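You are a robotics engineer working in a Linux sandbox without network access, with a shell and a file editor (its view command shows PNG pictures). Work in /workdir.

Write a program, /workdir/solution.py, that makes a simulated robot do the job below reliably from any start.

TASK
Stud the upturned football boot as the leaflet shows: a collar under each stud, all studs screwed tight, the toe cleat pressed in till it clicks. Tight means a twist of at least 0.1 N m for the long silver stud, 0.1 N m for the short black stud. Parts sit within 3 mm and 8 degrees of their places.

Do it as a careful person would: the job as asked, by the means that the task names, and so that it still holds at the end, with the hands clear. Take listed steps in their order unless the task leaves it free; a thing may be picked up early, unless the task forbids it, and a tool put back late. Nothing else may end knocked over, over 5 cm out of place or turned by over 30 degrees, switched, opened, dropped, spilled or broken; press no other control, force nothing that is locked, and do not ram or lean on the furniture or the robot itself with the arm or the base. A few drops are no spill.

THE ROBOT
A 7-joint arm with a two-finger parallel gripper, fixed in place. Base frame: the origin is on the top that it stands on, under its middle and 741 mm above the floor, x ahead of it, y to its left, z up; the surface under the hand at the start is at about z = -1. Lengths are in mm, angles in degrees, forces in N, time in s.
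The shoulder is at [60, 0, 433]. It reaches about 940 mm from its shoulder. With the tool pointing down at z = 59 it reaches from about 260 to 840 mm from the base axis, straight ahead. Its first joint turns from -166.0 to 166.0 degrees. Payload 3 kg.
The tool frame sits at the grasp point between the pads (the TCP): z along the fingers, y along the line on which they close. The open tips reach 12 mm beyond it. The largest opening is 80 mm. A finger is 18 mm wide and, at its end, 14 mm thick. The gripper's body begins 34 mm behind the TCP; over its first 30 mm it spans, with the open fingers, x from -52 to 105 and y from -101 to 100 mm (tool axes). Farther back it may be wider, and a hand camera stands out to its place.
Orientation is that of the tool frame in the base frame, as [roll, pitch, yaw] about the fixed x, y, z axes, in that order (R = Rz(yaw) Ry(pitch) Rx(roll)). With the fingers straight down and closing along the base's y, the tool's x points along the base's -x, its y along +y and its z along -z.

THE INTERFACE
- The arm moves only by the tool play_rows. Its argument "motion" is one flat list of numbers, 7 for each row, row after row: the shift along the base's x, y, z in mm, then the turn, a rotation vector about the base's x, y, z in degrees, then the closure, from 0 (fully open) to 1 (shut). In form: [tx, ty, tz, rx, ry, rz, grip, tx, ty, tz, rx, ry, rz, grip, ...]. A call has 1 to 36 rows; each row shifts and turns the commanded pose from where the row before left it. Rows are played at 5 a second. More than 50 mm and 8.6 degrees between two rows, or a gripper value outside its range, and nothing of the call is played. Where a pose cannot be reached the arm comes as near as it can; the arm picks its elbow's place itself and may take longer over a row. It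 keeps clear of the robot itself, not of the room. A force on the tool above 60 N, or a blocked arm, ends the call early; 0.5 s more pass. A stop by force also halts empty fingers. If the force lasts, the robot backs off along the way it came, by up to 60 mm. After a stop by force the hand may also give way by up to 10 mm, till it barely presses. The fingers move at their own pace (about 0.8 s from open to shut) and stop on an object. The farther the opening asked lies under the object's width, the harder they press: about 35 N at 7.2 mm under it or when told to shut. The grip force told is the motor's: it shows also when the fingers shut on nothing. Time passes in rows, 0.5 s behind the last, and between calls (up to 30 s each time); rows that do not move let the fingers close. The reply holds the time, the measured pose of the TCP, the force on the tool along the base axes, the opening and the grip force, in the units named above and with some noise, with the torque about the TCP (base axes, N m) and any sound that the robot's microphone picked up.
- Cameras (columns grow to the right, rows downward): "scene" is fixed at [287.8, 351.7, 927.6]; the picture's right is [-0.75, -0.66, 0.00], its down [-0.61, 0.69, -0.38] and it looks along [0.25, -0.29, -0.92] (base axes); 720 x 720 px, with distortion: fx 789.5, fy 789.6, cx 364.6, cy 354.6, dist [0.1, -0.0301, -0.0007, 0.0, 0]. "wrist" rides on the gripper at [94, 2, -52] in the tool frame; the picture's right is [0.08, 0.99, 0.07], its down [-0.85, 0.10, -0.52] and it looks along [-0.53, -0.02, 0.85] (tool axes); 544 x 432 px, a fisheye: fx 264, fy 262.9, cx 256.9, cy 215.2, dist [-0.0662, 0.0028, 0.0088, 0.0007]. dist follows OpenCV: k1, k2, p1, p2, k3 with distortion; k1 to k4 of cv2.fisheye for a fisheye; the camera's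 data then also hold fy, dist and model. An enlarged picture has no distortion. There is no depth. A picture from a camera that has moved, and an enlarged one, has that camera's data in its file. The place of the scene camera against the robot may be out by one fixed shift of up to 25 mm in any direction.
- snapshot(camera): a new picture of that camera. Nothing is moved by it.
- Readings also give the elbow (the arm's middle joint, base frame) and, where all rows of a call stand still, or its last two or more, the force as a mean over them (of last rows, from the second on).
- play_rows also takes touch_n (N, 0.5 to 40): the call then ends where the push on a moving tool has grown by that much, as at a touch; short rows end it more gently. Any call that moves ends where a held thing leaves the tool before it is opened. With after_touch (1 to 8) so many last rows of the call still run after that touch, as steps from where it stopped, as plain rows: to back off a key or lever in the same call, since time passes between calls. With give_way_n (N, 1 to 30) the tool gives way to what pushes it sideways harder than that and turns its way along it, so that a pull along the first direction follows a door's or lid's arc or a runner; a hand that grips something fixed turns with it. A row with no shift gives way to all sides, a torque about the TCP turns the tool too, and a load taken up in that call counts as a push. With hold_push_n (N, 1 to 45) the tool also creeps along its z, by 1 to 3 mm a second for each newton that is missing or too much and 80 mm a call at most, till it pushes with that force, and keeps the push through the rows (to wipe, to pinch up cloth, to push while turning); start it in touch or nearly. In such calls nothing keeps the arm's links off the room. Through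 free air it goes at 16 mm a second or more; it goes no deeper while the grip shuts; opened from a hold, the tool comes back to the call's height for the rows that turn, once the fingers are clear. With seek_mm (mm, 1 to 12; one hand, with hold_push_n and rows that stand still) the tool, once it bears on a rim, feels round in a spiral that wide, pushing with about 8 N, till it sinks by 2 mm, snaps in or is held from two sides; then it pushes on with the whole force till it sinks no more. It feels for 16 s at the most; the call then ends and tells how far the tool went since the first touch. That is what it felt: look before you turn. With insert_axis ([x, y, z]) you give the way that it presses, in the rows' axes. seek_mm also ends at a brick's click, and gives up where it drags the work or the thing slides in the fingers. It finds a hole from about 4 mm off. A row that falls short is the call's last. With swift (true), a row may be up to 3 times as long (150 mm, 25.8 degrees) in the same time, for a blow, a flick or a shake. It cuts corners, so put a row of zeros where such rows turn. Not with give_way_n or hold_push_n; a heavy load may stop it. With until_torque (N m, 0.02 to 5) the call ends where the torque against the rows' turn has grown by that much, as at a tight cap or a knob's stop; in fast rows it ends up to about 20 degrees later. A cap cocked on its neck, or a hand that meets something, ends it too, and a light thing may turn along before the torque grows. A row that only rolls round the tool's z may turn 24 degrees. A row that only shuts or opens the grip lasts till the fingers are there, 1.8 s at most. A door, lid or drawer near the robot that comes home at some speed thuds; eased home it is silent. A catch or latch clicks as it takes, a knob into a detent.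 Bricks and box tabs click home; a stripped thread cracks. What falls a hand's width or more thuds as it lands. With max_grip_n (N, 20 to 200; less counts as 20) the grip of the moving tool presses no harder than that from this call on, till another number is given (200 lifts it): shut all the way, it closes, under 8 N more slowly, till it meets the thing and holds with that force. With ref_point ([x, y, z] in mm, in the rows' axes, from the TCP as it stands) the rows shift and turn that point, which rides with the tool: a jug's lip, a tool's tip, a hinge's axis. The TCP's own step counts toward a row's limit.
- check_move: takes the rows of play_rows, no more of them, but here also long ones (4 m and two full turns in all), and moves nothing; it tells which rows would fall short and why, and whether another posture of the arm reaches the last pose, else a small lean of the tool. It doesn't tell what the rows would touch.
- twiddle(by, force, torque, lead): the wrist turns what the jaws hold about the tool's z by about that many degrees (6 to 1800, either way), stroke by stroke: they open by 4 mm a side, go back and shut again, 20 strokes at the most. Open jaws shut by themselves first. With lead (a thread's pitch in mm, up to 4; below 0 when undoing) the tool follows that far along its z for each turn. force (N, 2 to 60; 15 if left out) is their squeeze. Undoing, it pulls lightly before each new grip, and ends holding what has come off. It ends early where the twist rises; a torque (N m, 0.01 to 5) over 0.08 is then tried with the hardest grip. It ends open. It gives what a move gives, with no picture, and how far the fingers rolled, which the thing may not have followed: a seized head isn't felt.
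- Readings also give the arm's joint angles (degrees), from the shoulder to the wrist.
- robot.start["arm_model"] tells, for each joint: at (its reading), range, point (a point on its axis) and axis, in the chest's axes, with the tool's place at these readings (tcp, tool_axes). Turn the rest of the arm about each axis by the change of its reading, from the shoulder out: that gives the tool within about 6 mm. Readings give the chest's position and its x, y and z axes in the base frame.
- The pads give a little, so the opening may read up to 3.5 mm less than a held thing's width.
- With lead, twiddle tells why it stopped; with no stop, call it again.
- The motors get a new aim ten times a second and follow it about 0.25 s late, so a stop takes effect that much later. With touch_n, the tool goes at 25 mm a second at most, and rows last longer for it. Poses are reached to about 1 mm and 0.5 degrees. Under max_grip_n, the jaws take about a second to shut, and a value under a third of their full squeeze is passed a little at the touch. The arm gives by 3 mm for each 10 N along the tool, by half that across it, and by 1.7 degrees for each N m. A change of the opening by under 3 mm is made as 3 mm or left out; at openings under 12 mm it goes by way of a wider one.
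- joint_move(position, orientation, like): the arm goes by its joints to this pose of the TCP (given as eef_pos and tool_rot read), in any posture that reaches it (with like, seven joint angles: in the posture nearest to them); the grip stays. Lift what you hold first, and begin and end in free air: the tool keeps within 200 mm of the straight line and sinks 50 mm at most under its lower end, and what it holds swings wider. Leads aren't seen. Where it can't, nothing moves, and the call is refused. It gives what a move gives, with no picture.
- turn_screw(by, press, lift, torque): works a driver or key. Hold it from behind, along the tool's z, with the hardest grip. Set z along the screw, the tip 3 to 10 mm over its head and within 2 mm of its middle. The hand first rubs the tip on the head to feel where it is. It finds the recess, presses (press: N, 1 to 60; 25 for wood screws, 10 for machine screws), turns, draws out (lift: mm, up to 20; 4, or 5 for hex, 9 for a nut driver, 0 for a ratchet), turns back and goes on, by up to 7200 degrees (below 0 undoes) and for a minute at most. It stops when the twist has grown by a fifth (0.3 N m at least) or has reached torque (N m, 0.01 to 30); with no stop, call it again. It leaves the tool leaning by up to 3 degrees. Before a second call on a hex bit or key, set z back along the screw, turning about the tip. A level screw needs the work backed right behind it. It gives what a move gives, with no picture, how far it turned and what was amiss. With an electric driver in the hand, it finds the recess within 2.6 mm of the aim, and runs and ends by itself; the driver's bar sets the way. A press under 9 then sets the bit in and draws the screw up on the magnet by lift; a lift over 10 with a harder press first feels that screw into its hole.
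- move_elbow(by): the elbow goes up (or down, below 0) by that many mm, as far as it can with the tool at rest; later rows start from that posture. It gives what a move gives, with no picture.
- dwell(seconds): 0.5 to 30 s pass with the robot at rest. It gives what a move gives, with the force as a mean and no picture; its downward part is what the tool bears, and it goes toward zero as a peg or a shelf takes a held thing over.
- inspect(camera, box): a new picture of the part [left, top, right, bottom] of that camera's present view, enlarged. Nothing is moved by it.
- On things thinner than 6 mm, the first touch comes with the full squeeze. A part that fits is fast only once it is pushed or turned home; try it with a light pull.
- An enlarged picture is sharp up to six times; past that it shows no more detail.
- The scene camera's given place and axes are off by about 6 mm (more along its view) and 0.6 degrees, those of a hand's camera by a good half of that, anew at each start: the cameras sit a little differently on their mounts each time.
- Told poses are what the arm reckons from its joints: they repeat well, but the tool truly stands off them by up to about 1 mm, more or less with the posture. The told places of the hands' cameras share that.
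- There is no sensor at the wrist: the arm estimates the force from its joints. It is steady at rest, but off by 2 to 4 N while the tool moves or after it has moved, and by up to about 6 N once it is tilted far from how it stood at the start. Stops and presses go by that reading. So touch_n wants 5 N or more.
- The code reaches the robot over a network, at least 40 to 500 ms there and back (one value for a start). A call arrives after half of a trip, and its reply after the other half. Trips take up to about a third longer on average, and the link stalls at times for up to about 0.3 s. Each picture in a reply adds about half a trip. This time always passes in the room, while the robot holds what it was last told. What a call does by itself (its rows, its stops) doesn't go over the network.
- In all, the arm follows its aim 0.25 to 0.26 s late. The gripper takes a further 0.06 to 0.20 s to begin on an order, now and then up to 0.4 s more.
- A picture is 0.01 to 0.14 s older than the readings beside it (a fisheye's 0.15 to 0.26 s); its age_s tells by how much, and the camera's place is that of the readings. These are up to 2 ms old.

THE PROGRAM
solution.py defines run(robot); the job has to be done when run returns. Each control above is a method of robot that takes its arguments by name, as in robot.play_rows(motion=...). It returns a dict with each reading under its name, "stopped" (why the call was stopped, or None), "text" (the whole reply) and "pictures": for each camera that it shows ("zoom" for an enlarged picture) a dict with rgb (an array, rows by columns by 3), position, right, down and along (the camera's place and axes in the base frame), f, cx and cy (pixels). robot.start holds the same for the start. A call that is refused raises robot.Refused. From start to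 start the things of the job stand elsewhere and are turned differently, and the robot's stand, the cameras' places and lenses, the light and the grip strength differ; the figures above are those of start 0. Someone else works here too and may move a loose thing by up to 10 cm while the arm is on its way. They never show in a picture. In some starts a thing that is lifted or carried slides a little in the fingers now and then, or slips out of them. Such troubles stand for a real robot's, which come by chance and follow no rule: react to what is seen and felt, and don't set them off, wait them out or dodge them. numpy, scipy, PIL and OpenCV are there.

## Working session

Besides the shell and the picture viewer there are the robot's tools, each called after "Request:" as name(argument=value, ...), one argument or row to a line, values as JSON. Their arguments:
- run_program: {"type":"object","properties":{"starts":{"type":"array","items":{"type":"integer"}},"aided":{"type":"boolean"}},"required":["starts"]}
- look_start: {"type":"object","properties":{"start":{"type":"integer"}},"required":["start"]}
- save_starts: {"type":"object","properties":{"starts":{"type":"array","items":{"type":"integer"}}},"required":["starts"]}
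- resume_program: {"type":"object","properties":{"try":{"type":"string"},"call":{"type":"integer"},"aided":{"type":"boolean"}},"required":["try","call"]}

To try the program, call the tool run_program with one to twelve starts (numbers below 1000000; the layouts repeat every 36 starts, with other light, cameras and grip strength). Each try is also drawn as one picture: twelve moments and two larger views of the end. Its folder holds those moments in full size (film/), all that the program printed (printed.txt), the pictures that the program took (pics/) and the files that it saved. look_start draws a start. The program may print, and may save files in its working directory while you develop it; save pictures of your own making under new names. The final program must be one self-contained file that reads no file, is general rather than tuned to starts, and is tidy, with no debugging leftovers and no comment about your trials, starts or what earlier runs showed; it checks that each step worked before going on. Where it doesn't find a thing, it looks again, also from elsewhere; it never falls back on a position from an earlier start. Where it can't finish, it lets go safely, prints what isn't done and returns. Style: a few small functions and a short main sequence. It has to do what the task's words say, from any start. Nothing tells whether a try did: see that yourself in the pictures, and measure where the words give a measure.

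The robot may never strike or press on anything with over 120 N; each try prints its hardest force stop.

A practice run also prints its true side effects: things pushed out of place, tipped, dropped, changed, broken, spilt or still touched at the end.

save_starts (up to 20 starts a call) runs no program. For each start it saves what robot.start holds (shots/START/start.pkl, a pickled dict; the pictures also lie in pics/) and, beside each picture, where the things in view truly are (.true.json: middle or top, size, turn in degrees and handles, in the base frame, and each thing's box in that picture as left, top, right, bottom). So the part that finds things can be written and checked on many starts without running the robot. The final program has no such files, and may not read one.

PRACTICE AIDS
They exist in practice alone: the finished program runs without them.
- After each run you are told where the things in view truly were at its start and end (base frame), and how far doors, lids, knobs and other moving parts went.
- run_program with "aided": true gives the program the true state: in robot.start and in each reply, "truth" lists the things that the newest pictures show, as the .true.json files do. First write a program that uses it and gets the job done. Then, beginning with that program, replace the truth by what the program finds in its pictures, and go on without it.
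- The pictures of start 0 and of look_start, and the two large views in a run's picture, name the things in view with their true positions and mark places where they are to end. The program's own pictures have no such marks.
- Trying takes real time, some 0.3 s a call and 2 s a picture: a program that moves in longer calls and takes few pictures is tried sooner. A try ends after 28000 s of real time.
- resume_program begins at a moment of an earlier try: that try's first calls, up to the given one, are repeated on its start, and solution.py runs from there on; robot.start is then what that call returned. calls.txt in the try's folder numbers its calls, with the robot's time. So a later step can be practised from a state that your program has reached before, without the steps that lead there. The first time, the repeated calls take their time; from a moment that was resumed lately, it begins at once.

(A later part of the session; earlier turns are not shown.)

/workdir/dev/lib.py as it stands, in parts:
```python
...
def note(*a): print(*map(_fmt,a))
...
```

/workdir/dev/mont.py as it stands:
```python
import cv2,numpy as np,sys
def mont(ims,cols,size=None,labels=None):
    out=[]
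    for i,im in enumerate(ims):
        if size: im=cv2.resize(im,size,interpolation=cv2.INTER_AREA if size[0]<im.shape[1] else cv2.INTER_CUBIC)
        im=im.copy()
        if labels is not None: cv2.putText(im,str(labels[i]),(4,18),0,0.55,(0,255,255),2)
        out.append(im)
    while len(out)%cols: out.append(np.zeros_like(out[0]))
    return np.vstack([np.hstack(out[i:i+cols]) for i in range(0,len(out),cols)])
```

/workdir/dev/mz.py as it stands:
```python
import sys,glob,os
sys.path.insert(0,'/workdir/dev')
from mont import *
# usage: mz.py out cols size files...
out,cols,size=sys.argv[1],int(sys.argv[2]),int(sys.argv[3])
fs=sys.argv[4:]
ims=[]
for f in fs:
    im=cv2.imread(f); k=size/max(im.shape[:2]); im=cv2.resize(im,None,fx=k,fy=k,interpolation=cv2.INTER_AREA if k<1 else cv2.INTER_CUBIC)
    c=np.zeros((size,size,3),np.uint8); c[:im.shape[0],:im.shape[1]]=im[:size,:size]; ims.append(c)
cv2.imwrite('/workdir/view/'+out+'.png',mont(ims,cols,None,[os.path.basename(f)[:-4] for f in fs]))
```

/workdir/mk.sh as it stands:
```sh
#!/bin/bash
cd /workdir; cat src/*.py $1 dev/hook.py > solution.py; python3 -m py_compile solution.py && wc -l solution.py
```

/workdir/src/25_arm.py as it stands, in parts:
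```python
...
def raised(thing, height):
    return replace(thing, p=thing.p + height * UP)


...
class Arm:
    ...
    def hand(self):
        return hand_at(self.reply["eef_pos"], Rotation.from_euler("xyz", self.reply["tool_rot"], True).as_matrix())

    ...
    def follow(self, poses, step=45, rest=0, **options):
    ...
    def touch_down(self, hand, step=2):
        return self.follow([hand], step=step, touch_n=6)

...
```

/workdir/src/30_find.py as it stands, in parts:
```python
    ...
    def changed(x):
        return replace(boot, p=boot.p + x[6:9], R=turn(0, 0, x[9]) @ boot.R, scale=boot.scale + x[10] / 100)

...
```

```bash
cd /workdir; for s in 0 8; do echo "#### $s"; grep -v '^  #' runs/015_start$s/log.txt | cut -c1-200| head -48; done; python3 dev/mz.py a 8 200 runs/015_start0/f0*.png runs/015_start8/f0*.png  runs/015_start24/f0*.png
```

```text
#### 0
calib 56 [-2.4   0.62 -2.82 -0.28  0.2  -0.14] <boot [505.71 102.11 116.46] yaw -133.7 tilt 0.0 s 0.9361 sc 0.86>
calib 56 [-2.39  0.39 -2.56 -0.29  0.21 -0.16] <boot [505.71 102.12 116.1 ] yaw -133.7 tilt 0.0 s 0.9365 sc 0.86>
<board [505.2 102.3 116.1] yaw -133.3 tilt 0.0 s 0.9365 sc 0.89> <leaflet [619.63 -27.69  -0.02] yaw -133.3 tilt 0.0 s 1.0000 sc 0.73>
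===== blue collar [-90, 20, 0] 0
survey silver stud 0.60 t0 [389. -84.  28.]; silver stud 0.63 t0 [357. -54.  28.]; black stud 0.83 t0 [355.   6.  28.]; black stud 0.86 t0 [387. -23.  28.]; black stud 0.90 t0 [326. -25.  28.]; black 
plan <blue collar [690.65 240.42  11.22] yaw -0.2 tilt 0.0 s 0.9365 sc 0.96> heading -45.00 slant 0.00 room 19.89
seen <blue collar [704.96 254.69  22.46] yaw -57.9 tilt 128.6 s 0.9365 sc 0.02>
TROUBLE the blue collar is not where it was
===== blue collar [-90, 20, 0] 1
TROUBLE there is no room to take the blue collar
===== blue collar [-90, 20, 0] 2
survey silver stud 0.59 t0 [388. -84.  28.]; silver stud 0.64 t0 [357. -54.  28.]; black stud 0.83 t0 [355.   7.  28.]; black stud 0.89 t0 [387. -23.  28.]; black stud 0.90 t0 [325. -25.  28.]; black 
plan <blue collar [598.97 250.8   11.22] yaw -0.4 tilt 0.0 s 0.9365 sc 0.97> heading -180.00 slant -20.00 room 11.94
seen <blue collar [599.21 250.52  11.22] yaw 2.7 tilt 0.0 s 0.9365 sc 0.88>
take [-0.1   0.44 -0.73]
check_boot <boot [480.01  83.09 116.1 ] yaw -137.7 tilt 0.0 s 0.9365 sc -0.06> [33.65 -5.81  0.  ]
relocate <boot [504.97 101.53 116.1 ] yaw -133.6 tilt 0.0 s 0.9365 sc 0.87> [ 1.   -0.13  0.  ]
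gauge <blue collar [522.82 130.01 116.45] yaw -7.5 tilt 1.9 s 0.9365 sc 0.64> in hand [ 7.38  0.11 12.96] was [ 7.36 -0.4  14.03] slant -1.79 -19.60
sight <insert [577.68 149.5  116.1 ] yaw -43.1 tilt 0.0 s 0.9365 sc 0.74> [-3.46  1.95  0.  ]
offer blue collar 0 before [0.15 0.21 7.36] after [ 0.27 -0.29  0.05] sunk 5.38
height_over <blue collar [577.16 148.89 116.1 ] yaw -42.6 tilt 0.0 s 0.9365 sc 0.90> [ 0.11 -0.15  0.8 ]
===== blue collar [-90, -20, 0] 0
TROUBLE there is no room to take the blue collar
===== blue collar [-90, -20, 0] 1
survey silver stud 0.62 t0 [358. -54.  28.]; silver stud 0.69 t0 [389. -84.  28.]; black stud 0.83 t0 [355.   7.  28.]; black stud 0.89 t0 [326. -24.  28.]; black stud 0.90 t0 [418. -52.  28.]; black 
TROUBLE there is no room to take the blue collar
===== blue collar [-90, -20, 0] 2
survey silver stud 0.60 t0 [357. -54.  28.]; silver stud 0.69 t0 [388. -84.  28.]; black stud 0.83 t0 [355.   6.  28.]; black stud 0.87 t0 [325. -25.  28.]; black stud 0.88 t0 [387. -23.  28.]; black 
TROUBLE there is no room to take the blue collar
===== silver stud [-90, 20, 0] 0
plan <silver stud [388.5  -83.83  23.86] yaw 44.3 tilt 0.0 s 0.9365 sc 0.69> heading 0.00 slant 0.00 room 28.30
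seen <silver stud [388.21 -84.88  23.86] yaw 44.1 tilt 0.0 s 0.9365 sc 0.77>
take [-0.31 -0.22 -0.58]
check_boot <boot [518.28 106.55 116.1 ] yaw -136.9 tilt 0.0 s 0.9365 sc 0.07> [-13.18   4.98   0.  ]
relocate <boot [505.17 101.66 116.1 ] yaw -133.6 tilt 0.0 s 0.9365 sc 0.87> [ 0.21 -1.68  0.  ]
gauge <silver stud [521.95 130.45 122.67] yaw 53.6 tilt 0.4 s 0.9365 sc 0.71> in hand [ 0.11  0.18 13.23] was [-0.19  0.   13.04] slant 0.12 0.10
sight <blue collar [577.39 150.06 116.1 ] yaw -42.9 tilt 0.0 s 0.9365 sc 0.89> [ 4.29 -0.26  0.01]
offer silver stud 0 before [ 0.3   0.55 13.27] after [ 0.13  0.44 10.97] sunk 1.02
height_over <silver stud [581.49 147.97 123.69] yaw -32.0 tilt 0.0 s 0.9365 sc 0.55> [0.25 0.39 4.44]
===== silver stud [-90, -20, 0] 0
plan <silver stud [357.03 -54.1   23.86] yaw 33.5 tilt 0.0 s 0.9365 sc 0.60> heading -135.00 slant 0.00 room 21.67
seen <silver stud [357.06 -56.29  23.86] yaw 33.1 tilt 0.0 s 0.9365 sc 0.75>
take [ 0.44 -0.01 -0.68]
check_boot <boot [496.47  64.47 116.1 ] yaw -129.4 tilt 0.0 s 0.9365 sc -0.04> [35.78 18.95  0.  ]
relocate <boot [505.27 101.37 116.1 ] yaw -133.8 tilt 0.0 s 0.9365 sc 0.80> [ 0.52 -1.    0.  ]
gauge <silver stud [521.62 130.16 122.71] yaw 5.3 tilt 1.5 s 0.9365 sc 0.67> in hand [ 0.27 -0.19 13.69] was [-0.02  0.04 13.14] slant -0.66 -0.30
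sight <blue collar [543.12 174.37 116.1 ] yaw -43.2 tilt 0.0 s 0.9365 sc -0.02> [-10.1   -2.42   0.  ]
relocate <boot [505.41 101.13 116.1 ] yaw -133.8 tilt 0.0 s 0.9365 sc 0.82> [ 4.77 -0.13  0.  ]
#### 8
calib 56 [-2.04  0.72  1.55  0.27 -0.2  -0.01] <boot [489.81  57.58 120.42] yaw -136.4 tilt 0.0 s 0.9725 sc 0.79>
calib 56 [-2.15 -0.01  2.49  0.26 -0.19 -0.05] <boot [489.85  57.61 119.1 ] yaw -136.4 tilt 0.0 s 0.9731 sc 0.79>
<board [489.01  55.4  119.1 ] yaw -136.0 tilt 0.0 s 0.9731 sc 0.88> <leaflet [ 550.59 -126.33   -1.56] yaw -134.2 tilt 0.0 s 1.0000 sc 0.71>
===== blue collar [-90, 20, 0] 0
survey silver stud 0.62 t0 [ 359. -132.   27.]; silver stud 0.68 t0 [328. -99.  27.]; black stud 0.72 t0 [359. -69.  27.]; black stud 0.74 t0 [328. -37.  27.]; black stud 0.87 t0 [ 391. -101.   27.]; 
plan <blue collar [727.65 120.35  10.12] yaw -1.3 tilt 0.0 s 0.9731 sc 0.93> heading -22.50 slant 5.00 room 22.68
seen <blue collar [727.48 121.37  10.12] yaw 0.9 tilt 0.0 s 0.9731 sc 0.86>
take [ 0.12  0.33 -0.92]
check_boot <boot [491.41  58.75 119.1 ] yaw -135.7 tilt 0.0 s 0.9731 sc 0.53> [-1.97  0.26  0.  ]
gauge <blue collar [505.24  82.75 119.44] yaw -3.6 tilt 1.7 s 0.9731 sc 0.63> in hand [ 0.1   0.26 12.46] was [-0.58  0.65 12.38] slant -1.73 -0.40
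sight <insert [566.92 104.12 119.1 ] yaw -46.4 tilt 0.0 s 0.9731 sc 0.68> [-0.3   0.09  0.  ]
offer blue collar 0 before [ 0.25 -0.41  6.94] after [-0.04 -0.34  5.24] sunk 0.41
offer blue collar 0.80 before [ 0.91 -0.27  7.43] after [ 0.74 -0.54  0.23] sunk 5.41
height_over <blue collar [567.08 104.29 119.1 ] yaw -48.2 tilt 0.0 s 0.9731 sc 0.88> [-0.03  0.13  0.17]
===== blue collar [-90, -20, 0] 0
TROUBLE there is no room to take the blue collar
===== blue collar [-90, -20, 0] 1
survey silver stud 0.65 t0 [ 359. -132.   27.]; silver stud 0.69 t0 [327. -99.  27.]; black stud 0.74 t0 [359. -69.  27.]; black stud 0.76 t0 [328. -36.  27.]; black stud 0.85 t0 [296. -67.  27.]; bla
TROUBLE there is no room to take the blue collar
===== blue collar [-90, -20, 0] 2
survey silver stud 0.65 t0 [327. -99.  27.]; silver stud 0.65 t0 [ 359. -132.   27.]; black stud 0.75 t0 [329. -37.  27.]; black stud 0.77 t0 [360. -69.  27.]; black stud 0.87 t0 [296. -67.  27.]; bla
TROUBLE there is no room to take the blue collar
===== silver stud [-90, 20, 0] 0
plan <silver stud [ 358.96 -131.88   23.26] yaw -3.6 tilt 0.0 s 0.9731 sc 0.65> heading 15.00 slant 0.00 room 27.49
seen <silver stud [ 359.11 -130.57   23.26] yaw -3.9 tilt 0.0 s 0.9731 sc 0.71>
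take [-0.31  0.37 -0.3 ]
check_boot <boot [536.92 121.2  119.1 ] yaw -131.9 tilt 0.0 s 0.9731 sc -0.04> [-79.8  -13.98   0.  ]
relocate <boot [488.85  56.52 119.1 ] yaw -136.2 tilt 0.0 s 0.9731 sc 0.86> [1.83 0.03 0.  ]
gauge <silver stud [505.17  82.11 125.94] yaw -10.4 tilt 0.6 s 0.9731 sc 0.67> in hand [ 1.21 -0.04 13.16] was [ 0.63  0.07 13.14] slant -0.47 -0.10
sight <blue collar [566.98 104.71 119.1 ] yaw -46.3 tilt 0.0 s 0.9731 sc 0.88> [-1.83  0.02  0.  ]
offer silver stud 0 before [-0.15 -0.12 14.52] after [-0.23 -0.21 13.22] sunk -0.77
offer silver stud 0.80 before [ 0.96  0.23 14.22] after [ 1.    0.01 13.02] sunk -0.56
offer silver stud -0.80 before [-0.73  0.03 13.93] after [-0.62  0.01 13.33] sunk -0.88
TROUBLE the silver stud does not go in
===== silver stud [-90, 20, 0] 1
check_boot <boot [490.   58.4 119.1] yaw -135.9 tilt 0.0 s 0.9731 sc 0.87> [ 0.06 -0.31  0.  ]
gauge <silver stud [507.36  85.38 125.95] yaw -4.1 tilt 0.8 s 0.9731 sc 0.61> in hand [ 0.87  0.15 13.05] was [ 1.21 -0.04 13.16] slant -0.91 -0.47
sight <blue collar [567.09 105.36 119.1 ] yaw -46.3 tilt 0.0 s 0.9731 sc 0.88> [-0.27  0.6   0.  ]
offer silver stud 0 before [ 0.28  0.01 13.13] after [ 0.28 -0.04 13.13] sunk -0.68
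offer silver stud 0.80 before [ 1.15 -0.03 13.44] after [ 0.31 -0.21 13.24] sunk -0.78
offer silver stud -0.80 before [-0.96  0.56 13.84] after [-0.94  0.58 13.84] sunk -1.38
TROUBLE the silver stud does not go in
===== silver stud [-90, 20, 0] 2
check_boot <boot [505.1   71.22 119.1 ] yaw -132.6 tilt 0.0 s 0.9731 sc 0.10> [-19.71   1.31   0.  ]
relocate <boot [500.37  69.99 119.1 ] yaw -132.5 tilt 0.0 s 0.9731 sc 0.83> [-15.33  -1.14   0.  ]
gauge <silver stud [515.28  99.66 126.29] yaw 124.6 tilt 16.3 s 0.9731 sc 0.62> in hand [-0.75  0.87 16.32] was [ 0.87  0.15 13.05] slant 15.15 -0.91
sight <blue collar [572.84 123.21 119.1 ] yaw -42.4 tilt 0.0 s 0.9731 sc 0.29> [-2.32  0.28  0.  ]
relocate <boot [500.03  69.47 119.1 ] yaw -132.4 tilt 0.0 s 0.9731 sc 0.88> [-0.2   0.03  0.  ]
```

View /workdir/view/a.png

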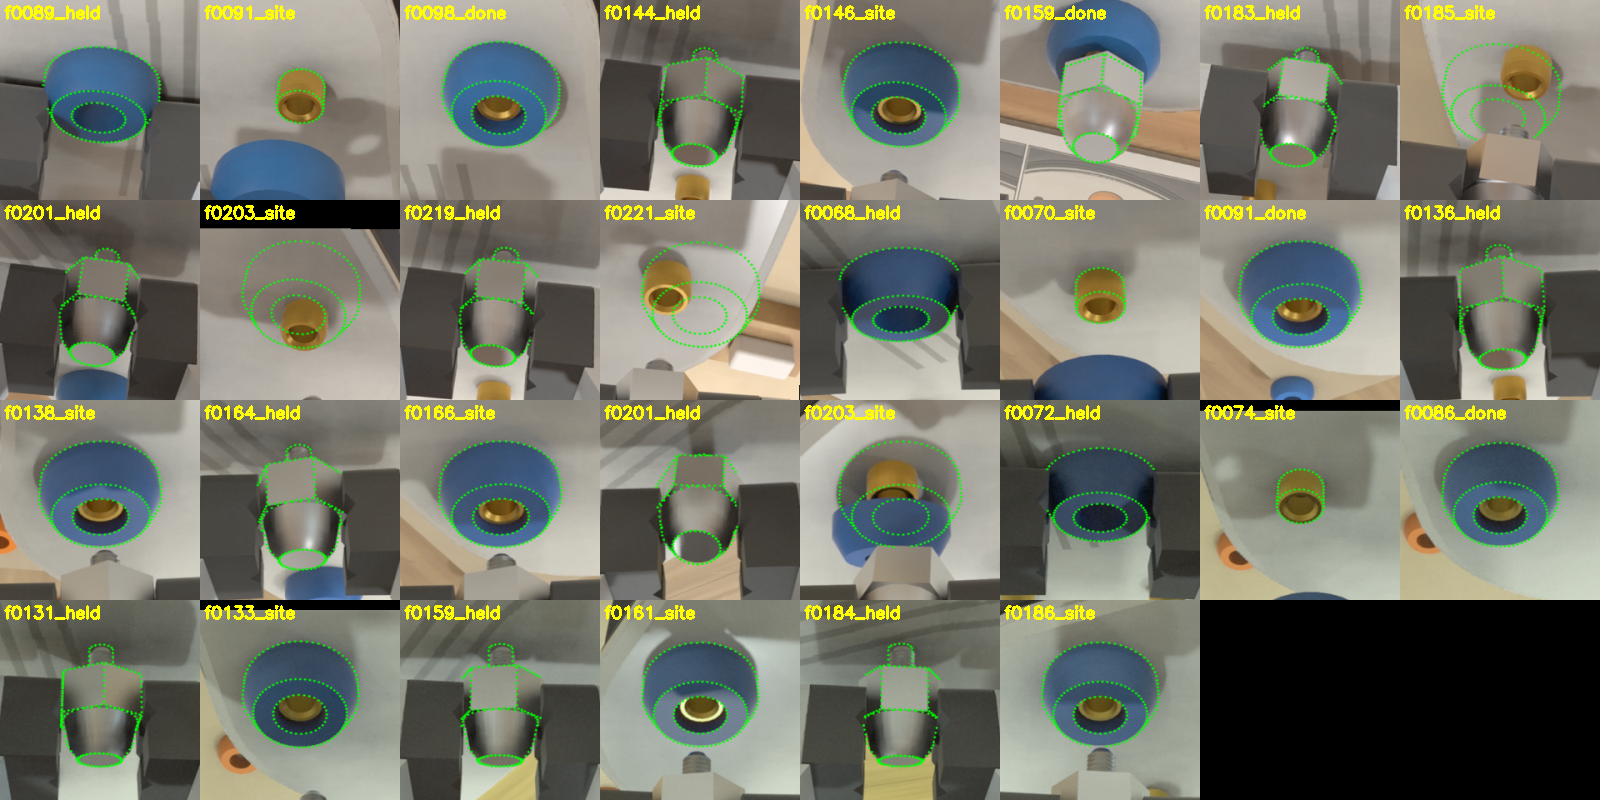

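```bash
cd /workdir && sed -n '/#131 /,/#196 /p' runs/015_start8/log.txt | cut -c1-215 | sed 's/Tz.* o / o /; s/ q \[[^]]*\]//'; tail -qn1 runs/015_*/log.txt
```

```text
  #131 inspect
  #132 play9  t 414.60 [506.2,83.9,248.8] [179.8,-0.1,-126.2] F [-1.5,-0.8,-0.7]  o 15.40
  #133 play7  t 416.90 [505.8,83.2,150.1] [179.8,0.0,-126.4] F [-0.5,-0.6,-0.1]  o 15.40
  #134 play13 {'touch_n': 6} t 419.60 [505.9,83.1,139.1] [179.8,-0.1,-126.4] F [-0.3,-0.3,0.1]  o 15.40 stopped in row 9: the force on the tool changed by as much as was asked
  #135 play2  t 420.90 [505.9,83.1,139.1] [179.8,-0.1,-126.4] F [-0.2,-0.2,-0.3]  o 15.40
  #136 inspect
gauge <silver stud [505.17  82.11 125.94] yaw -10.4 tilt 0.6 s 0.9731 sc 0.67> in hand [ 1.21 -0.04 13.16] was [ 0.63  0.07 13.14] slant -0.47 -0.10
  #137 play10  t 424.70 [566.5,104.4,156.5] [-179.9,0.1,-126.5] F [-1.2,-0.3,-0.5]  o 15.40
  #138 inspect
sight <blue collar [566.98 104.71 119.1 ] yaw -46.3 tilt 0.0 s 0.9731 sc 0.88> [-1.83  0.02  0.  ]
  #139 play1  t 426.40 [567.7,105.1,149.4] [179.8,0.5,-126.5] F [-1.0,-0.2,-0.2]  o 15.40
  #140 play1  t 427.50 [567.1,105.9,148.3] [179.9,0.5,-126.4] F [-0.3,0.2,-0.3]  o 15.40
  #141 play1  t 428.60 [567.1,105.7,146.7] [179.8,0.5,-126.5] F [-1.0,-0.2,0.1]  o 15.40
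  #142 play1  t 429.70 [567.2,106.0,145.2] [179.9,0.5,-126.4] F [-0.5,1.1,-1.2]  o 15.40
  #143 play1  t 430.90 [567.6,105.8,146.8] [179.9,0.5,-126.4] F [-4.3,0.4,-1.3]  o 15.40
  #144 play14 {'touch_n': 6} t 432.60 [567.6,105.9,145.5] [179.8,0.5,-126.5] F [-2.0,0.3,0.2]  o 15.40 stopped in row 5: the force on the tool changed by as much as was asked
offer silver stud 0 before [-0.15 -0.12 14.52] after [-0.23 -0.21 13.22] sunk -0.77
  #145 play1  t 433.70 [567.6,104.5,148.5] [-179.7,0.8,-125.9] F [-0.4,1.0,-1.6]  o 15.40
  #146 play1  t 434.80 [567.5,104.7,148.3] [-179.7,0.8,-125.9] F [-0.4,1.1,-1.6]  o 15.40
  #147 play1  t 435.90 [566.8,104.8,146.7] [-179.8,0.8,-126.0] F [0.2,0.4,-0.7]  o 15.40
  #148 play1  t 437.00 [566.9,104.6,145.8] [-179.7,0.8,-125.9] F [0.4,0.4,-0.7]  o 15.40
  #149 play1  t 438.10 [567.1,104.7,146.5] [-179.7,0.8,-126.0] F [0.4,0.4,-1.4]  o 15.40
  #150 play14 {'touch_n': 6} t 440.00 [566.9,104.8,145.3] [-179.7,0.8,-125.9] F [0.3,0.3,0.0]  o 15.40 stopped in row 5: the force on the tool changed by as much as was asked
offer silver stud 0.80 before [ 0.96  0.23 14.22] after [ 1.    0.01 13.02] sunk -0.56
  #151 play1  t 441.10 [568.1,107.3,148.9] [179.9,0.5,-126.4] F [0.3,-0.1,-2.0]  o 15.40
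  #152 play1  t 442.20 [568.0,105.8,147.7] [179.8,0.5,-126.5] F [0.4,0.2,-1.2]  o 15.40
  #153 play1  t 443.80 [567.6,105.7,146.9] [-180.0,-0.1,-126.5] F [-2.4,-2.2,-1.2]  o 14.90
  #154 play1  t 444.90 [567.6,106.0,145.2] [180.0,-0.1,-126.4] F [-2.9,-2.2,-0.1]  o 14.90
  #155 play1  t 446.10 [568.1,106.3,146.2] [-179.9,0.0,-126.4] F [-3.1,-2.7,-2.0]  o 14.90
  #156 play14 {'touch_n': 6} t 447.80 [568.0,106.2,145.6] [-179.9,0.1,-126.4] F [-1.5,-1.1,-0.1]  o 14.90 stopped in row 4: the force on the tool changed by as much as was asked
offer silver stud -0.80 before [-0.73  0.03 13.93] after [-0.62  0.01 13.33] sunk -0.88
TROUBLE the silver stud does not go in
===== silver stud [-90, 20, 0] 1
  #157 play11  t 451.10 [507.9,85.6,201.9] [179.8,0.3,-166.1] F [1.2,-0.1,-0.9]  o 14.90
  #158 play3  t 452.60 [507.9,85.6,201.8] [179.8,0.2,-166.6] F [1.2,0.0,-0.7]  o 14.90
  #159 snapshot
check_boot <boot [490.   58.4 119.1] yaw -135.9 tilt 0.0 s 0.9731 sc 0.87> [ 0.06 -0.31  0.  ]
  #160 play2  t 454.60 [507.9,85.6,201.8] [179.8,0.2,-166.6] F [1.1,-0.3,-0.7]  o 14.90
  #161 play6  t 456.70 [507.2,85.5,149.5] [179.9,0.2,-166.6] F [0.0,0.5,1.1]  o 14.90
  #162 play12 {'touch_n': 6} t 459.20 [508.2,85.3,139.0] [179.9,0.2,-166.5] F [1.4,0.5,0.4]  o 14.60 stopped in row 8: the force on the tool changed by as much as was asked
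  #163 play2  t 460.50 [508.2,85.4,139.0] [179.9,0.2,-166.6] F [1.4,0.8,0.4]  o 14.60
  #164 inspect
gauge <silver stud [507.36  85.38 125.95] yaw -4.1 tilt 0.8 s 0.9731 sc 0.61> in hand [ 0.87  0.15 13.05] was [ 1.21 -0.04 13.16] slant -0.91 -0.47
  #165 play10  t 464.40 [567.2,105.0,156.7] [179.9,0.0,-166.2] F [-0.8,-0.9,0.2]  o 14.60
  #166 inspect
sight <blue collar [567.09 105.36 119.1 ] yaw -46.3 tilt 0.0 s 0.9731 sc 0.88> [-0.27  0.6   0.  ]
  #167 play1  t 466.10 [567.2,105.0,149.6] [-179.9,0.8,-166.2] F [-1.0,0.2,1.1]  o 14.60
  #168 play1  t 467.20 [568.2,105.1,147.9] [-179.9,0.8,-166.2] F [-1.4,0.1,0.5]  o 14.60
  #169 play1  t 468.30 [567.3,105.2,146.8] [-179.9,0.8,-166.2] F [-0.1,0.2,0.4]  o 14.60
  #170 play1  t 469.40 [567.5,105.3,145.3] [-180.0,0.9,-166.2] F [0.9,0.4,-0.8]  o 14.30
  #171 play14 {'touch_n': 6} t 471.00 [567.5,105.4,145.3] [-179.8,0.8,-166.2] F [-0.4,-0.4,1.3]  o 14.30 stopped in row 4: the force on the tool changed by as much as was asked
offer silver stud 0 before [ 0.28  0.01 13.13] after [ 0.28 -0.04 13.13] sunk -0.68
  #172 play1  t 472.10 [567.4,105.3,145.4] [179.8,0.8,-166.2] F [2.8,1.5,-6.3]  o 14.30
  #173 play1  t 473.20 [567.4,105.3,145.4] [179.8,0.8,-166.1] F [4.0,1.5,-8.9]  o 14.30
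  #174 play1  t 474.30 [567.3,105.4,145.4] [179.8,0.7,-166.1] F [3.8,1.4,-8.9]  o 14.30
  #175 play1  t 475.40 [567.3,105.4,145.4] [179.8,0.7,-166.1] F [3.7,1.5,-8.6]  o 14.30
  #176 play1  t 476.50 [566.4,105.8,146.2] [179.8,0.8,-166.1] F [4.8,1.7,-10.7]  o 14.30
  #177 play1  t 477.60 [566.6,105.3,146.1] [179.7,0.8,-166.1] F [4.9,2.6,-10.1]  o 14.30
  #178 play1  t 478.70 [566.3,105.0,146.4] [179.7,0.7,-166.1] F [4.2,1.5,-11.5]  o 14.30
  #179 play1  t 479.80 [566.7,105.1,145.6] [179.8,0.7,-166.1] F [3.3,2.2,-10.8]  o 14.00
  #180 play14 {'touch_n': 6} t 482.10 [567.5,105.5,145.4] [179.9,0.6,-166.1] F [-1.8,0.2,-1.2]  o 13.80 stopped in row 7: the force on the tool changed by as much as was asked
offer silver stud 0.80 before [ 1.15 -0.03 13.44] after [ 0.31 -0.21 13.24] sunk -0.78
  #181 play1  t 483.90 [567.4,105.4,145.5] [179.8,0.9,-166.5] F [-1.7,1.1,-7.2]  o 13.50
  #182 play1  t 484.90 [567.9,105.0,145.5] [179.7,0.9,-166.6] F [-3.0,0.5,-9.6]  o 13.50
  #183 play1  t 486.10 [568.0,105.0,145.6] [179.7,0.9,-166.6] F [-2.9,0.5,-9.6]  o 13.50
  #184 play1  t 487.20 [568.0,105.0,145.6] [179.7,0.8,-166.6] F [-2.4,0.5,-9.3]  o 13.50
  #185 play1  t 488.30 [568.0,105.0,145.7] [179.7,0.8,-166.6] F [-3.0,-0.7,-11.3]  o 13.50
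  #186 play1  t 489.40 [568.0,105.0,145.7] [179.7,0.8,-166.6] F [-3.8,-1.0,-8.9]  o 13.50
  #187 play1  t 490.50 [568.0,105.0,145.8] [179.7,0.7,-166.6] F [-3.1,-3.0,-11.3]  o 13.50
  #188 play1  t 491.60 [568.9,105.0,146.0] [179.7,0.7,-166.6] F [-4.6,-2.8,-10.7]  o 13.50
  #189 play14 {'touch_n': 6} t 493.30 [568.9,105.0,146.0] [179.8,0.6,-166.7] F [-5.8,-2.5,-0.5]  o 13.50 stopped in row 4: the force on the tool changed by as much as was asked
offer silver stud -0.80 before [-0.96  0.56 13.84] after [-0.94  0.58 13.84] sunk -1.38
TROUBLE the silver stud does not go in
===== silver stud [-90, 20, 0] 2
  #190 play17  t 497.80 [508.2,86.9,201.7] [-179.8,0.6,-86.2] F [-0.5,0.5,-0.9]  o 13.50
  #191 play3  t 499.30 [508.2,87.0,201.8] [-179.8,0.6,-86.3] F [-0.3,0.4,-1.1]  o 13.50
  #192 snapshot
check_boot <boot [505.1   71.22 119.1 ] yaw -132.6 tilt 0.0 s 0.9731 sc 0.10> [-19.71   1.31   0.  ]
  #193 play17  t 504.30 [492.5,60.6,249.1] [-179.8,0.9,-171.7] F [1.0,1.7,-0.5]  o 13.50
  #194 play3  t 505.80 [492.5,60.7,249.1] [-179.8,0.8,-171.6] F [0.9,1.6,-0.7]  o 13.50
  #195 snapshot
relocate <boot [500.37  69.99 119.1 ] yaw -132.5 tilt 0.0 s 0.9731 sc 0.83> [-15.33  -1.14   0.  ]
  #196 inspect
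real 790.90 cpu 209.73
real 643.37 cpu 173.37
real 1678.78 cpu 451.28
real 710.16 cpu 176.03
```

```bash
cd /workdir && for s in 24 29; do echo "#### $s"; grep -E '^(==|TROU|offer|make|height)' runs/015_start$s/log.txt | cut -c1-130; done
```

```text
#### 24
===== blue collar [-90, 20, 0] 0
offer blue collar 0 before [-0.45  0.03  6.51] after [ 0.51 -0.32  0.71] sunk 4.67
height_over <blue collar [615.38 156.51 113.7 ] yaw -47.3 tilt 0.0 s 0.9275 sc 0.88> [ 0.07 -0.11  0.46]
===== blue collar [-90, -20, 0] 0
TROUBLE there is no room to take the blue collar
===== blue collar [-90, -20, 0] 1
TROUBLE there is no room to take the blue collar
===== blue collar [-90, -20, 0] 2
TROUBLE there is no room to take the blue collar
===== silver stud [-90, 20, 0] 0
offer silver stud 0 before [ 0.14  0.22 14.26] after [ 0.45  0.15 12.76] sunk -0.88
offer silver stud 0.80 before [ 0.85 -0.09 13.26] after [ 0.69  0.35 12.86] sunk -0.98
offer silver stud -0.80 before [-0.77  0.16 12.96] after [-0.85  0.21 12.46] sunk -0.59
TROUBLE the silver stud does not go in
===== silver stud [-90, 20, 0] 1
offer silver stud 0 before [-0.2   0.06 13.67] after [-0.2   0.06 13.57] sunk -1.70
offer silver stud 0.80 before [ 0.88  0.24 14.67] after [ 0.85  0.6  13.57] sunk -1.70
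offer silver stud -0.80 before [-0.51  0.03 13.37] after [-0.44  0.07 13.37] sunk -1.50
TROUBLE the silver stud does not go in
===== silver stud [-90, 20, 0] 2
offer silver stud 0 before [-0.05  0.14 13.12] after [-0.08  0.65 12.62] sunk -0.75
offer silver stud 0.80 before [ 0.85 -0.08 14.62] after [ 0.84  0.37 12.72] sunk -0.85
offer silver stud -0.80 before [-0.52  0.25 12.82] after [-0.49  0.25 12.52] sunk -0.65
TROUBLE the silver stud does not go in
#### 29
===== blue collar [-90, 20, 0] 0
offer blue collar 0 before [0.09 0.04 8.22] after [ 0.04 -0.08 -0.08] sunk 6.28
height_over <blue collar [ 460.06 -337.69  132.3 ] yaw -94.3 tilt 0.0 s 1.0689 sc 0.85> [-0.02 -0.    0.73]
===== blue collar [-90, -20, 0] 0
make_room [ -0.17 -26.46   0.  ]
TROUBLE the blue collar is not where it was
===== blue collar [-90, -20, 0] 1
TROUBLE something is in the hand's way
===== blue collar [-90, -20, 0] 2
offer blue collar 0 before [0.39 0.   7.23] after [ 0.47 -0.03  0.13] sunk 6.07
height_over <blue collar [ 465.02 -264.49  132.3 ] yaw -93.9 tilt 0.0 s 1.0689 sc 0.89> [0.27 0.19 0.29]
===== silver stud [-90, 20, 0] 0
TROUBLE the silver stud is not where it was
===== silver stud [-90, 20, 0] 1
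TROUBLE something is in the hand's way
===== silver stud [-90, 20, 0] 2
TROUBLE the silver stud is not where it was
===== silver stud [-90, -20, 0] 0
TROUBLE something is in the hand's way
===== silver stud [-90, -20, 0] 1
TROUBLE the silver stud is not where it was
===== silver stud [-90, -20, 0] 2
TROUBLE something is in the hand's way
===== orange collar [26, 29.30, 0] 0
offer orange collar 0 before [-0.18 -0.04  7.59] after [-0.69  0.    1.49] sunk 4.71
height_over <orange collar [ 338.71 -310.81  132.3 ] yaw -95.8 tilt 0.0 s 1.0689 sc 0.84> [0.04 0.01 0.94]
===== orange collar [76, 26.70, 0] 0
offer orange collar 0 before [0.08 0.04 8.13] after [0.26 0.3  0.23] sunk 5.97
height_over <orange collar [ 285.43 -303.66  132.3 ] yaw -96.1 tilt 0.0 s 1.0689 sc 0.84> [ 0.03  0.01 -0.06]
===== orange collar [26, -26.70, 0] 0
offer orange collar 0 before [-0.18 -0.67  7.21] after [-0.07  0.11  0.01] sunk 6.19
height_over <orange collar [ 341.22 -249.95  132.3 ] yaw -92.2 tilt 0.0 s 1.0689 sc 0.90> [0.05 0.07 0.35]
===== orange collar [76, -29.30, 0] 0
TROUBLE the place for the orange collar cannot be made out
===== orange collar [76, -29.30, 0] 1
offer orange collar 0 before [-0.23  0.25  8.4 ] after [ 0.19 -0.19 -0.1 ] sunk 6.30
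height_over <orange collar [ 288.44 -243.71  132.3 ] yaw -91.5 tilt 0.0 s 1.0689 sc 0.84> [ 0.08  0.11 -0.28]
===== black stud [26, 29.30, 0] 0
TROUBLE the black stud is not where it was
===== black stud [26, 29.30, 0] 1
TROUBLE the black stud is not where it was
===== black stud [26, 29.30, 0] 2
TROUBLE the black stud is not where it was
===== black stud [76, 26.70, 0] 0
TROUBLE the black stud is not where it was
===== black stud [76, 26.70, 0] 1
TROUBLE something is in the hand's way
===== black stud [76, 26.70, 0] 2
TROUBLE the black stud is not where it was
===== black stud [26, -26.70, 0] 0
TROUBLE the black stud is not where it was
===== black stud [26, -26.70, 0] 1
make_room [ 1.25 65.78  0.  ]
TROUBLE the black stud is not where it was
===== black stud [26, -26.70, 0] 2
TROUBLE the black stud is not where it was
===== black stud [76, -29.30, 0] 0
TROUBLE something is in the hand's way
===== black stud [76, -29.30, 0] 1
offer black stud 0 before [ 0.03  0.22 14.71] after [ 0.01  0.22 14.71] sunk -1.03
offer black stud 0.80 before [ 0.68 -0.2  16.21] after [ 0.55 -0.08 14.71] sunk -1.03
offer black stud -0.80 before [-0.59  0.05 15.01] after [-0.55  0.13 14.61] sunk -0.93
TROUBLE the black stud does not go in
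===== black stud [76, -29.30, 0] 2
offer black stud 0 before [ 0.11  0.1  16.16] after [ 0.4   0.16 14.86] sunk -1.18
offer black stud 0.80 before [ 0.71  0.13 15.96] after [ 0.95 -0.02 15.26] sunk -1.58
offer black stud -0.80 before [-0.53 -0.08 16.66] after [-0.89 -0.02 15.16] sunk -1.48
TROUBLE the black stud does not go in
```

```bash
cd /workdir && cat > dev/lg.sh <<'E'
#!/bin/bash
# lg.sh rundir from to
sed -n "/#$2 /,/#$3 /p" /workdir/runs/$1/log.txt | grep -v -E '(inspect|snapshot)$' | sed "s/ Tz.* o / o /; s/ q \[[^]]*\]//; s/: the force on the tool changed.*//; s/ t [0-9.]* / /; s/'//g" | cut -c1-${4:-190}
E
chmod +x dev/lg.sh; dev/lg.sh 015_start0 141 159; grep -v zoom runs/007_start0/log.txt | sed -n '20,45p' | cut -c1-230
```

```text
  #141 play7  [521.6,130.5,147.2] [-180.0,-0.3,-122.9] F [-0.6,-0.8,0.5] o 14.70
  #142 play13 {touch_n: 6} [522.2,130.4,135.9] [-180.0,-0.3,-122.9] F [0.2,-0.6,1.2] o 14.70 stopped in row 9
  #143 play2  [522.2,130.5,135.9] [-180.0,-0.3,-122.9] F [0.1,-0.6,0.9] o 14.70
gauge <silver stud [521.95 130.45 122.67] yaw 53.6 tilt 0.4 s 0.9365 sc 0.71> in hand [ 0.11  0.18 13.23] was [-0.19  0.   13.04] slant 0.12 0.10
  #145 play10  [579.6,153.7,153.4] [-180.0,0.0,-123.4] F [0.1,-1.1,1.2] o 14.70
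sight <blue collar [577.39 150.06 116.1 ] yaw -42.9 tilt 0.0 s 0.9365 sc 0.89> [ 4.29 -0.26  0.01]
  #147 play2  [577.1,150.4,145.3] [-180.0,0.0,-123.4] F [0.5,-1.9,0.1] o 14.70
  #148 play1  [577.5,150.2,144.4] [-180.0,0.0,-123.4] F [0.1,-1.1,0.4] o 14.70
  #149 play1  [578.1,149.6,143.2] [-180.0,0.0,-123.4] F [-0.2,-0.9,0.5] o 14.70
  #150 play1  [577.5,150.4,142.2] [-180.0,0.0,-123.4] F [-0.3,-1.4,0.8] o 14.70
  #151 play1  [577.9,149.3,143.7] [-180.0,0.0,-123.4] F [0.5,-1.1,0.7] o 14.70
  #152 play1  [577.3,150.5,142.9] [-180.0,0.0,-123.4] F [0.2,-1.7,1.0] o 14.70
  #153 play1  [577.3,150.3,143.6] [-180.0,0.0,-123.4] F [0.1,-1.4,1.1] o 14.70
  #154 play1  [577.9,149.5,142.6] [-180.0,0.0,-123.4] F [0.9,-1.4,0.9] o 14.70
  #155 play13 {touch_n: 6} [577.9,149.7,140.3] [-180.0,0.0,-123.4] F [0.9,-0.9,2.0] o 14.70 stopped in row 4
offer silver stud 0 before [ 0.3   0.55 13.27] after [ 0.13  0.44 10.97] sunk 1.02
  #156 play12 {hold_push_n: 4, insert_axis: [0, 0, -1], ref_point: [-0.21039153719311798, 0.009498028280290782, -13.227605483428192]} [577.9,149.9,140.1] [179.9,-0.1,146.7] F [-1.0,0.2,2.6] 
  #157 play2 {max_grip_n: 20} [577.9,150.0,138.9] [179.9,-0.1,146.7] F [0.3,-0.1,-0.8] o 22.80
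  #158 play5  [577.5,149.8,169.0] [179.9,-0.1,146.7] F [-0.6,-0.2,1.3] o 22.80
go t 27.6 [551.1, 175.3, 153.5] [-179.9, 0.1, -132.9] F [-0.7, -0.3, 1.1] T [0.12, -0.2, -0.14] o 27.9 0.1 q7 -12.1 | None []
[('blue stud collar', [552.0, 178.0, 122.0], 157.0, 21, [114.0, 131.0])]
go t 29.5 [551.5, 175.2, 180.2] [-179.9, 0.2, -132.9] F [0.0, -0.1, 0.6] T [0.11, -0.12, -0.18] o 27.9 0.1 q7 -14.2 | None []
go t 31.9 [354.9, -54.7, 179.6] [179.8, 0.1, -177.0] F [-0.9, 0.2, 2.7] T [0.15, -0.16, -0.12] o 27.9 0.0 q7 -16.9 | None []
go t 33.5 [355.3, -55.0, 55.7] [-180.0, -0.1, -176.9] F [-1.1, -0.3, 1.4] T [0.02, -0.29, -0.05] o 27.9 0.1 q7 0.0 | None []
go t 34.5 [355.1, -54.7, 36.0] [-180.0, -0.1, -176.9] F [-1.3, 1.0, 0.5] T [-0.1, -0.17, 0.07] o 27.9 0.1 q7 0.0 | None []
fine t 35.5 [355.8, -55.6, 37.4] [-180.0, -0.1, -176.8] F [-1.0, 0.0, 0.7] T [0.05, -0.24, -0.05] o 27.9 0.0 q7 -0.1 | None []
fine t 36.5 [356.7, -55.1, 36.3] [180.0, -0.1, -176.9] F [-0.7, -0.9, 1.2] T [0.26, -0.23, 0.07] o 27.9 0.0 q7 0.0 | None []
[('long silver stud', [356.0, -55.0, 28.0], -57.0, 0, [17.0, 38.0]), ('long silver stud', [388.0, -85.0, 28.0], -166.0, 0, [17.0, 38.0]), ('short black stud', [386.0, -24.0, 26.0], -116.0, 0, [17.0, 35.0]), ('short black stud', [3
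still t 39.6 [356.7, -55.1, 36.3] [180.0, -0.1, -176.9] F [-0.7, -0.8, 1.2] T [0.24, -0.23, 0.07] o 12.9 19.8 q7 0.0 | None ['mean force: [-0.68, -0.9, 1.23]']
still t 40.8 [356.7, -55.1, 36.3] [180.0, -0.1, -176.9] F [-0.6, -0.9, 1.2] T [0.25, -0.21, 0.07] o 12.9 19.8 q7 0.0 | None ['mean force: [-0.71, -0.91, 1.23]']
go t 42.6 [355.3, -55.1, 180.5] [180.0, -0.1, -176.9] F [-1.6, -0.6, 0.1] T [0.06, -0.26, -0.13] o 12.9 20.3 q7 -17.8 | None []
[('long silver stud', [355.0, -55.0, 172.0], -57.0, 0, [161.0, 183.0])]
go t 46.1 [551.3, 176.2, 170.4] [179.9, -0.1, -176.9] F [-1.1, 0.2, 0.8] T [0.03, -0.29, -0.08] o 12.9 20.1 q7 30.7 | None []
go t 47.1 [551.5, 175.1, 145.9] [179.9, -0.1, -176.9] F [-1.3, 0.3, 5.6] T [-0.11, -0.29, 0.11] o 13.2 19.9 q7 32.4 | None []
fine t 48.1 [551.9, 174.6, 145.4] [180.0, -0.1, -176.9] F [-2.7, -1.3, 9.2] T [-0.06, -0.31, 0.02] o 12.9 20.4 q7 32.5 | None []
fine t 49.1 [551.4, 176.3, 140.4] [179.9, -0.1, -176.9] F [-0.4, -0.2, 1.0] T [0.08, -0.25, 0.05] o 13.2 19.8 q7 32.9 | None []
[('blue stud collar', [550.0, 177.0, 119.0], 162.0, 0, [115.0, 123.0]), ('long silver stud', [551.0, 177.0, 133.0], -57.0, 0, [122.0, 144.0])]
go t 51.4 [551.5, 176.3, 138.0] [179.9, -0.1, -176.9] F [-0.5, -1.1, 0.4] T [0.16, -0.26, 0.1] o 12.9 19.8 q7 33.0 | stopped in row 3: the force on the tool changed by as much as was asked; the commanded pose now lies on the row's
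still t 52.6 [551.5, 176.3, 138.0] [179.9, -0.1, -176.9] F [-0.4, -1.0, 0.6] T [0.15, -0.25, 0.1] o 12.9 20.6 q7 33.0 | None ['mean force: [-0.44, -1.08, 0.6]']
[('blue stud collar', [550.0, 177.0, 119.0], 162.0, 0, [115.0, 123.0]), ('long silver stud', [550.0, 177.0, 130.0], -57.0, 0, [120.0, 141.0])]
twiddle t 81.2 [551.0, 176.5, 136.8] [179.8, 0.0, -177.4] F [-0.4, -0.4, 1.1] T [0.09, -0.18, -0.07] o 21.9 0.1 q7 19.5 | None ['mean force: [-0.46, -0.5, 0.99]', 'fingers rolled: 360.0', 'strokes: 4']
[('blue stud collar', [550.0, 177.0, 119.0], 162.0, 0, [115.0, 123.0]), ('long silver stud', [550.0, 176.0, 130.0], -57.0, 0, [119.0, 141.0])]
twiddle t 146.0 [550.8, 175.9, 135.7] [-180.0, -0.1, 61.5] F [-0.8, 0.3, 1.7] T [-0.11, -0.23, -0.11] o 21.9 0.0 q7 118.2 | None ['mean force: [-0.83, 0.27, 1.74]', 'fingers rolled: 1020.0', 'strokes: 7']
[('blue stud collar', [550.0, 176.0, 119.0], 155.0, 0, [115.0, 123.0]), ('long silver stud', [551.0, 176.0, 128.0], 2.0, 0, [117.0, 138.0])]
go t 148.5 [550.8, 175.7, 160.3] [-179.9, -0.3, 61.5] F [-0.3, 0.1, 1.0] T [0.18, -0.12, 0.01] o 0.0 27.3 q7 116.8 | None []
```

```bash
cd /workdir && dev/lg.sh 015_start24 129 142 170; sed -n '128,136p' runs/015_start24/calls.txt | cut -c1-100
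cat > dev/x4.py <<'E'


class Arm0(Arm):
    def __init__(self, robot):
        self.robot, self.reply = robot, robot.start
        self.aim, self.gap = self.hand, 0

def run(robot):
    arm = Arm0(robot)
    arm.touch_down(raised(arm.aim,-10),1.2); c=arm.hand; note('centre',c)
    for d in [(0,0),(.7,0),(1.4,0),(2.1,0),(3,0),(-.7,0),(-1.4,0),(-2.1,0),(-3,0),(0,.7),(0,1.4),(0,2.1),(0,3),(0,-.7),(0,-1.4),(0,-2.1),(0,-3),(6,0)]:
        h=replace(c,p=c.p+[*d,0]); arm.follow([raised(arm.aim,4),raised(h,4)]); arm.touch_down(raised(h,-5),1.0); note('probe',d,arm.hand.p-c.p,arm.reply['wrist_force'],arm.opening)
E
./mk.sh dev/x4.py
```

```text
  #129 play13 {touch_n: 6} [565.5,148.1,134.6] [179.9,0.2,-148.7] F [0.5,-1.8,1.0] o 14.30 stopped in row 9
  #130 play2  [565.5,148.1,134.6] [179.9,0.2,-148.7] F [0.6,-1.7,0.6] o 14.30
gauge <silver stud [564.14 146.97 120.51] yaw 29.2 tilt 12.0 s 0.9275 sc 0.66> in hand [ 1.79 -0.28 14.08] was [ 1.2  -0.32 14.57] slant -12.16 -10.20
  #132 play10  [624.2,165.0,152.2] [179.9,0.2,-148.7] F [0.2,-1.9,0.2] o 14.30
sight <blue collar [615.29 156.62 113.7 ] yaw -48.5 tilt 0.0 s 0.9275 sc 0.86> [10.21 -2.26  0.  ]
  #134 play2  [613.4,155.9,143.9] [-179.8,12.3,-148.6] F [1.4,-1.2,-1.1] o 14.30
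  #135 play1  [614.0,156.1,143.0] [-179.9,12.1,-148.6] F [0.7,-0.7,0.3] o 14.30
  #136 play1  [614.1,156.0,142.1] [-179.9,12.1,-148.6] F [0.5,-0.6,0.5] o 14.30
  #137 play14 {touch_n: 6} [613.8,155.9,140.6] [-179.9,12.1,-148.6] F [-0.9,-0.2,-0.2] o 14.30 stopped in row 3
offer silver stud 0 before [ 0.14  0.22 14.26] after [ 0.45  0.15 12.76] sunk -0.88
  #138 play1  [614.1,155.9,144.2] [-179.8,12.2,-148.6] F [0.3,-1.0,0.0] o 14.30
  #139 play1  [614.2,155.9,142.8] [-179.8,12.1,-148.6] F [-0.2,-0.3,1.0] o 14.30
  #140 play1  [613.4,156.2,141.9] [-179.8,12.1,-148.6] F [1.0,-1.3,1.3] o 14.30
  #141 play1  [613.2,156.3,140.9] [-179.8,12.1,-148.6] F [0.2,-0.9,1.2] o 14.30
  #142 play1  [613.5,156.4,142.1] [-179.8,12.1,-148.6] F [0.1,-0.8,0.0] o 14.30
128 366.2 s play_rows
129 368.6 s play_rows
130 369.7 s play_rows
131 369.8 s inspect
132 372.8 s play_rows
133 372.9 s inspect
134 374.0 s play_rows
135 374.8 s play_rows
136 375.7 s play_rows
1137 solution.py
```

Request:
resume_program(
  try="runs/015_start24",
  call=136,
)

```text
start 24: the program ran to its end; ended at 431 s after 37 calls; force stops 0; side effects: stud tip is still touched; picture: runs/016_start24/film.png
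truly, at the start (base frame, mm): blue stud collar middle [786.0, 208.0, 13.0], turned -179.0 degrees; blue stud collar middle [698.0, 96.0, 13.0], turned -87.0 degrees; orange stud collar middle [780.0, 148.0, 2.0], turned 151.0 degrees; orange stud collar middle [711.0, 228.0, 13.0], turned -74.0 degrees; orange stud collar middle [703.0, 314.0, 13.0], turned 54.0 degrees; orange stud collar middle [735.0, 202.0, 13.0], turned 28.0 degrees; long silver stud middle [383.0, 32.0, 26.0], turned 55.0 degrees; long silver stud middle [440.0, -32.0, 26.0], turned -102.0 degrees; short black stud middle [412.0, 0.0, 25.0], turned 160.0 degrees; short black stud middle [408.0, -60.0, 25.0], turned 15.0 degrees; short black stud middle [351.0, 4.0, 25.0], turned -138.0 degrees; short black stud middle [380.0, -28.0, 25.0], turned -63.0 degrees; white toe cleat middle [633.0, 303.0, 23.0], turned 40.0 degrees; football boot stand middle [540.0, 115.0, 64.0], turned -138.0 degrees; studding board middle [540.0, 115.0, 10.0], turned -138.0 degrees
truly, at the end (base frame, mm): blue stud collar middle [620.0, 155.0, 117.0], turned -174.0 degrees; blue stud collar middle [698.0, 97.0, 13.0], turned -87.0 degrees; orange stud collar middle [780.0, 148.0, 2.0], turned 151.0 degrees; orange stud collar middle [711.0, 228.0, 13.0], turned -74.0 degrees; orange stud collar middle [703.0, 314.0, 13.0], turned 54.0 degrees; orange stud collar middle [735.0, 202.0, 13.0], turned 28.0 degrees; long silver stud middle [620.0, 155.0, 130.0], turned 31.0 degrees; short black stud middle [412.0, 0.0, 25.0], turned 160.0 degrees; short black stud middle [351.0, 4.0, 25.0], turned -138.0 degrees; white toe cleat middle [634.0, 303.0, 23.0], turned 40.0 degrees; football boot stand middle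 [544.0, 115.0, 64.0], turned -139.0 degrees; studding board middle [540.0, 115.0, 10.0], turned -138.0 degrees; studding leaflet middle [651.0, -152.0, 131.0], turned -138.0 degrees; blue work t-shirt middle [982.0, 344.0, 42.0], its own corners (two of the hem, then the upper outer ends) [[913.0, 409.0, 2.0], [1003.0, 349.0, 0.0], [832.0, 319.0, 10.0], [981.0, 435.0, -1.0]], the middle of its top edge [1031.0, 241.0, 2.0], 12% lying open
```

```bash
cd /workdir; grep -v '^  #' $(ls -d runs/* | tail -1)/log.txt | cut -c1-200
```

```text
centre <hand [613.6 155.8 140.5] yaw -148.6 tilt 167.9 s 1.0000 sc 0.00>
probe [0, 0] [0.4 0.2 0.1] [-1.90, -1.20, 1.50] 14.30
probe [0.70, 0] [1.7 0.1 0.1] [0.80, -0.60, 1.00] 14.30
probe [1.40, 0] [1.1 0.4 0.1] [1.30, -0.70, 0.40] 14.30
probe [2.10, 0] [2.3 0.2 0.5] [0.80, -0.10, 0.40] 14.00
probe [3, 0] [ 2.4 -0.5  0.5] [1.00, 0.00, 0.20] 12.70
probe [-0.70, 0] [-0.2  0.1  0.7] [0.50, 0.40, -0.60] 12.70
probe [-1.40, 0] [-1.   0.1  0.6] [0.50, 1.40, 0.20] 12.70
probe [-2.10, 0] [-2.6  0.1  0.6] [0.80, 0.10, 0.10] 12.70
probe [-3, 0] [-2.9  0.   0.6] [1.60, -0.40, 0.50] 12.70
probe [0, 0.70] [-2.7  0.   0.7] [-3.00, -1.80, 1.20] 12.70
probe [0, 1.40] [0.5 0.9 0.9] [-3.60, -2.60, 0.80] 12.70
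probe [0, 2.10] [0.9 1.8 0.8] [-2.00, -3.80, -0.60] 12.70
probe [0, 3] [0.4 2.9 1. ] [-2.00, -4.40, -0.30] 12.70
probe [0, -0.70] [0.9 1.9 1. ] [1.20, 1.30, -1.30] 12.70
probe [0, -1.40] [-0.4 -2.2  1. ] [0.40, -0.60, 0.30] 12.70
probe [0, -2.10] [-0.5 -2.1  1. ] [-1.20, -0.90, -1.60] 12.70
probe [0, -3] [ 0.  -3.1  0.9] [-1.70, -0.50, -2.00] 12.70
probe [6, 0] [ 6.2 -0.7  1.1] [-3.00, -1.90, -2.80] 12.70
real 119.44 cpu 0.77
```

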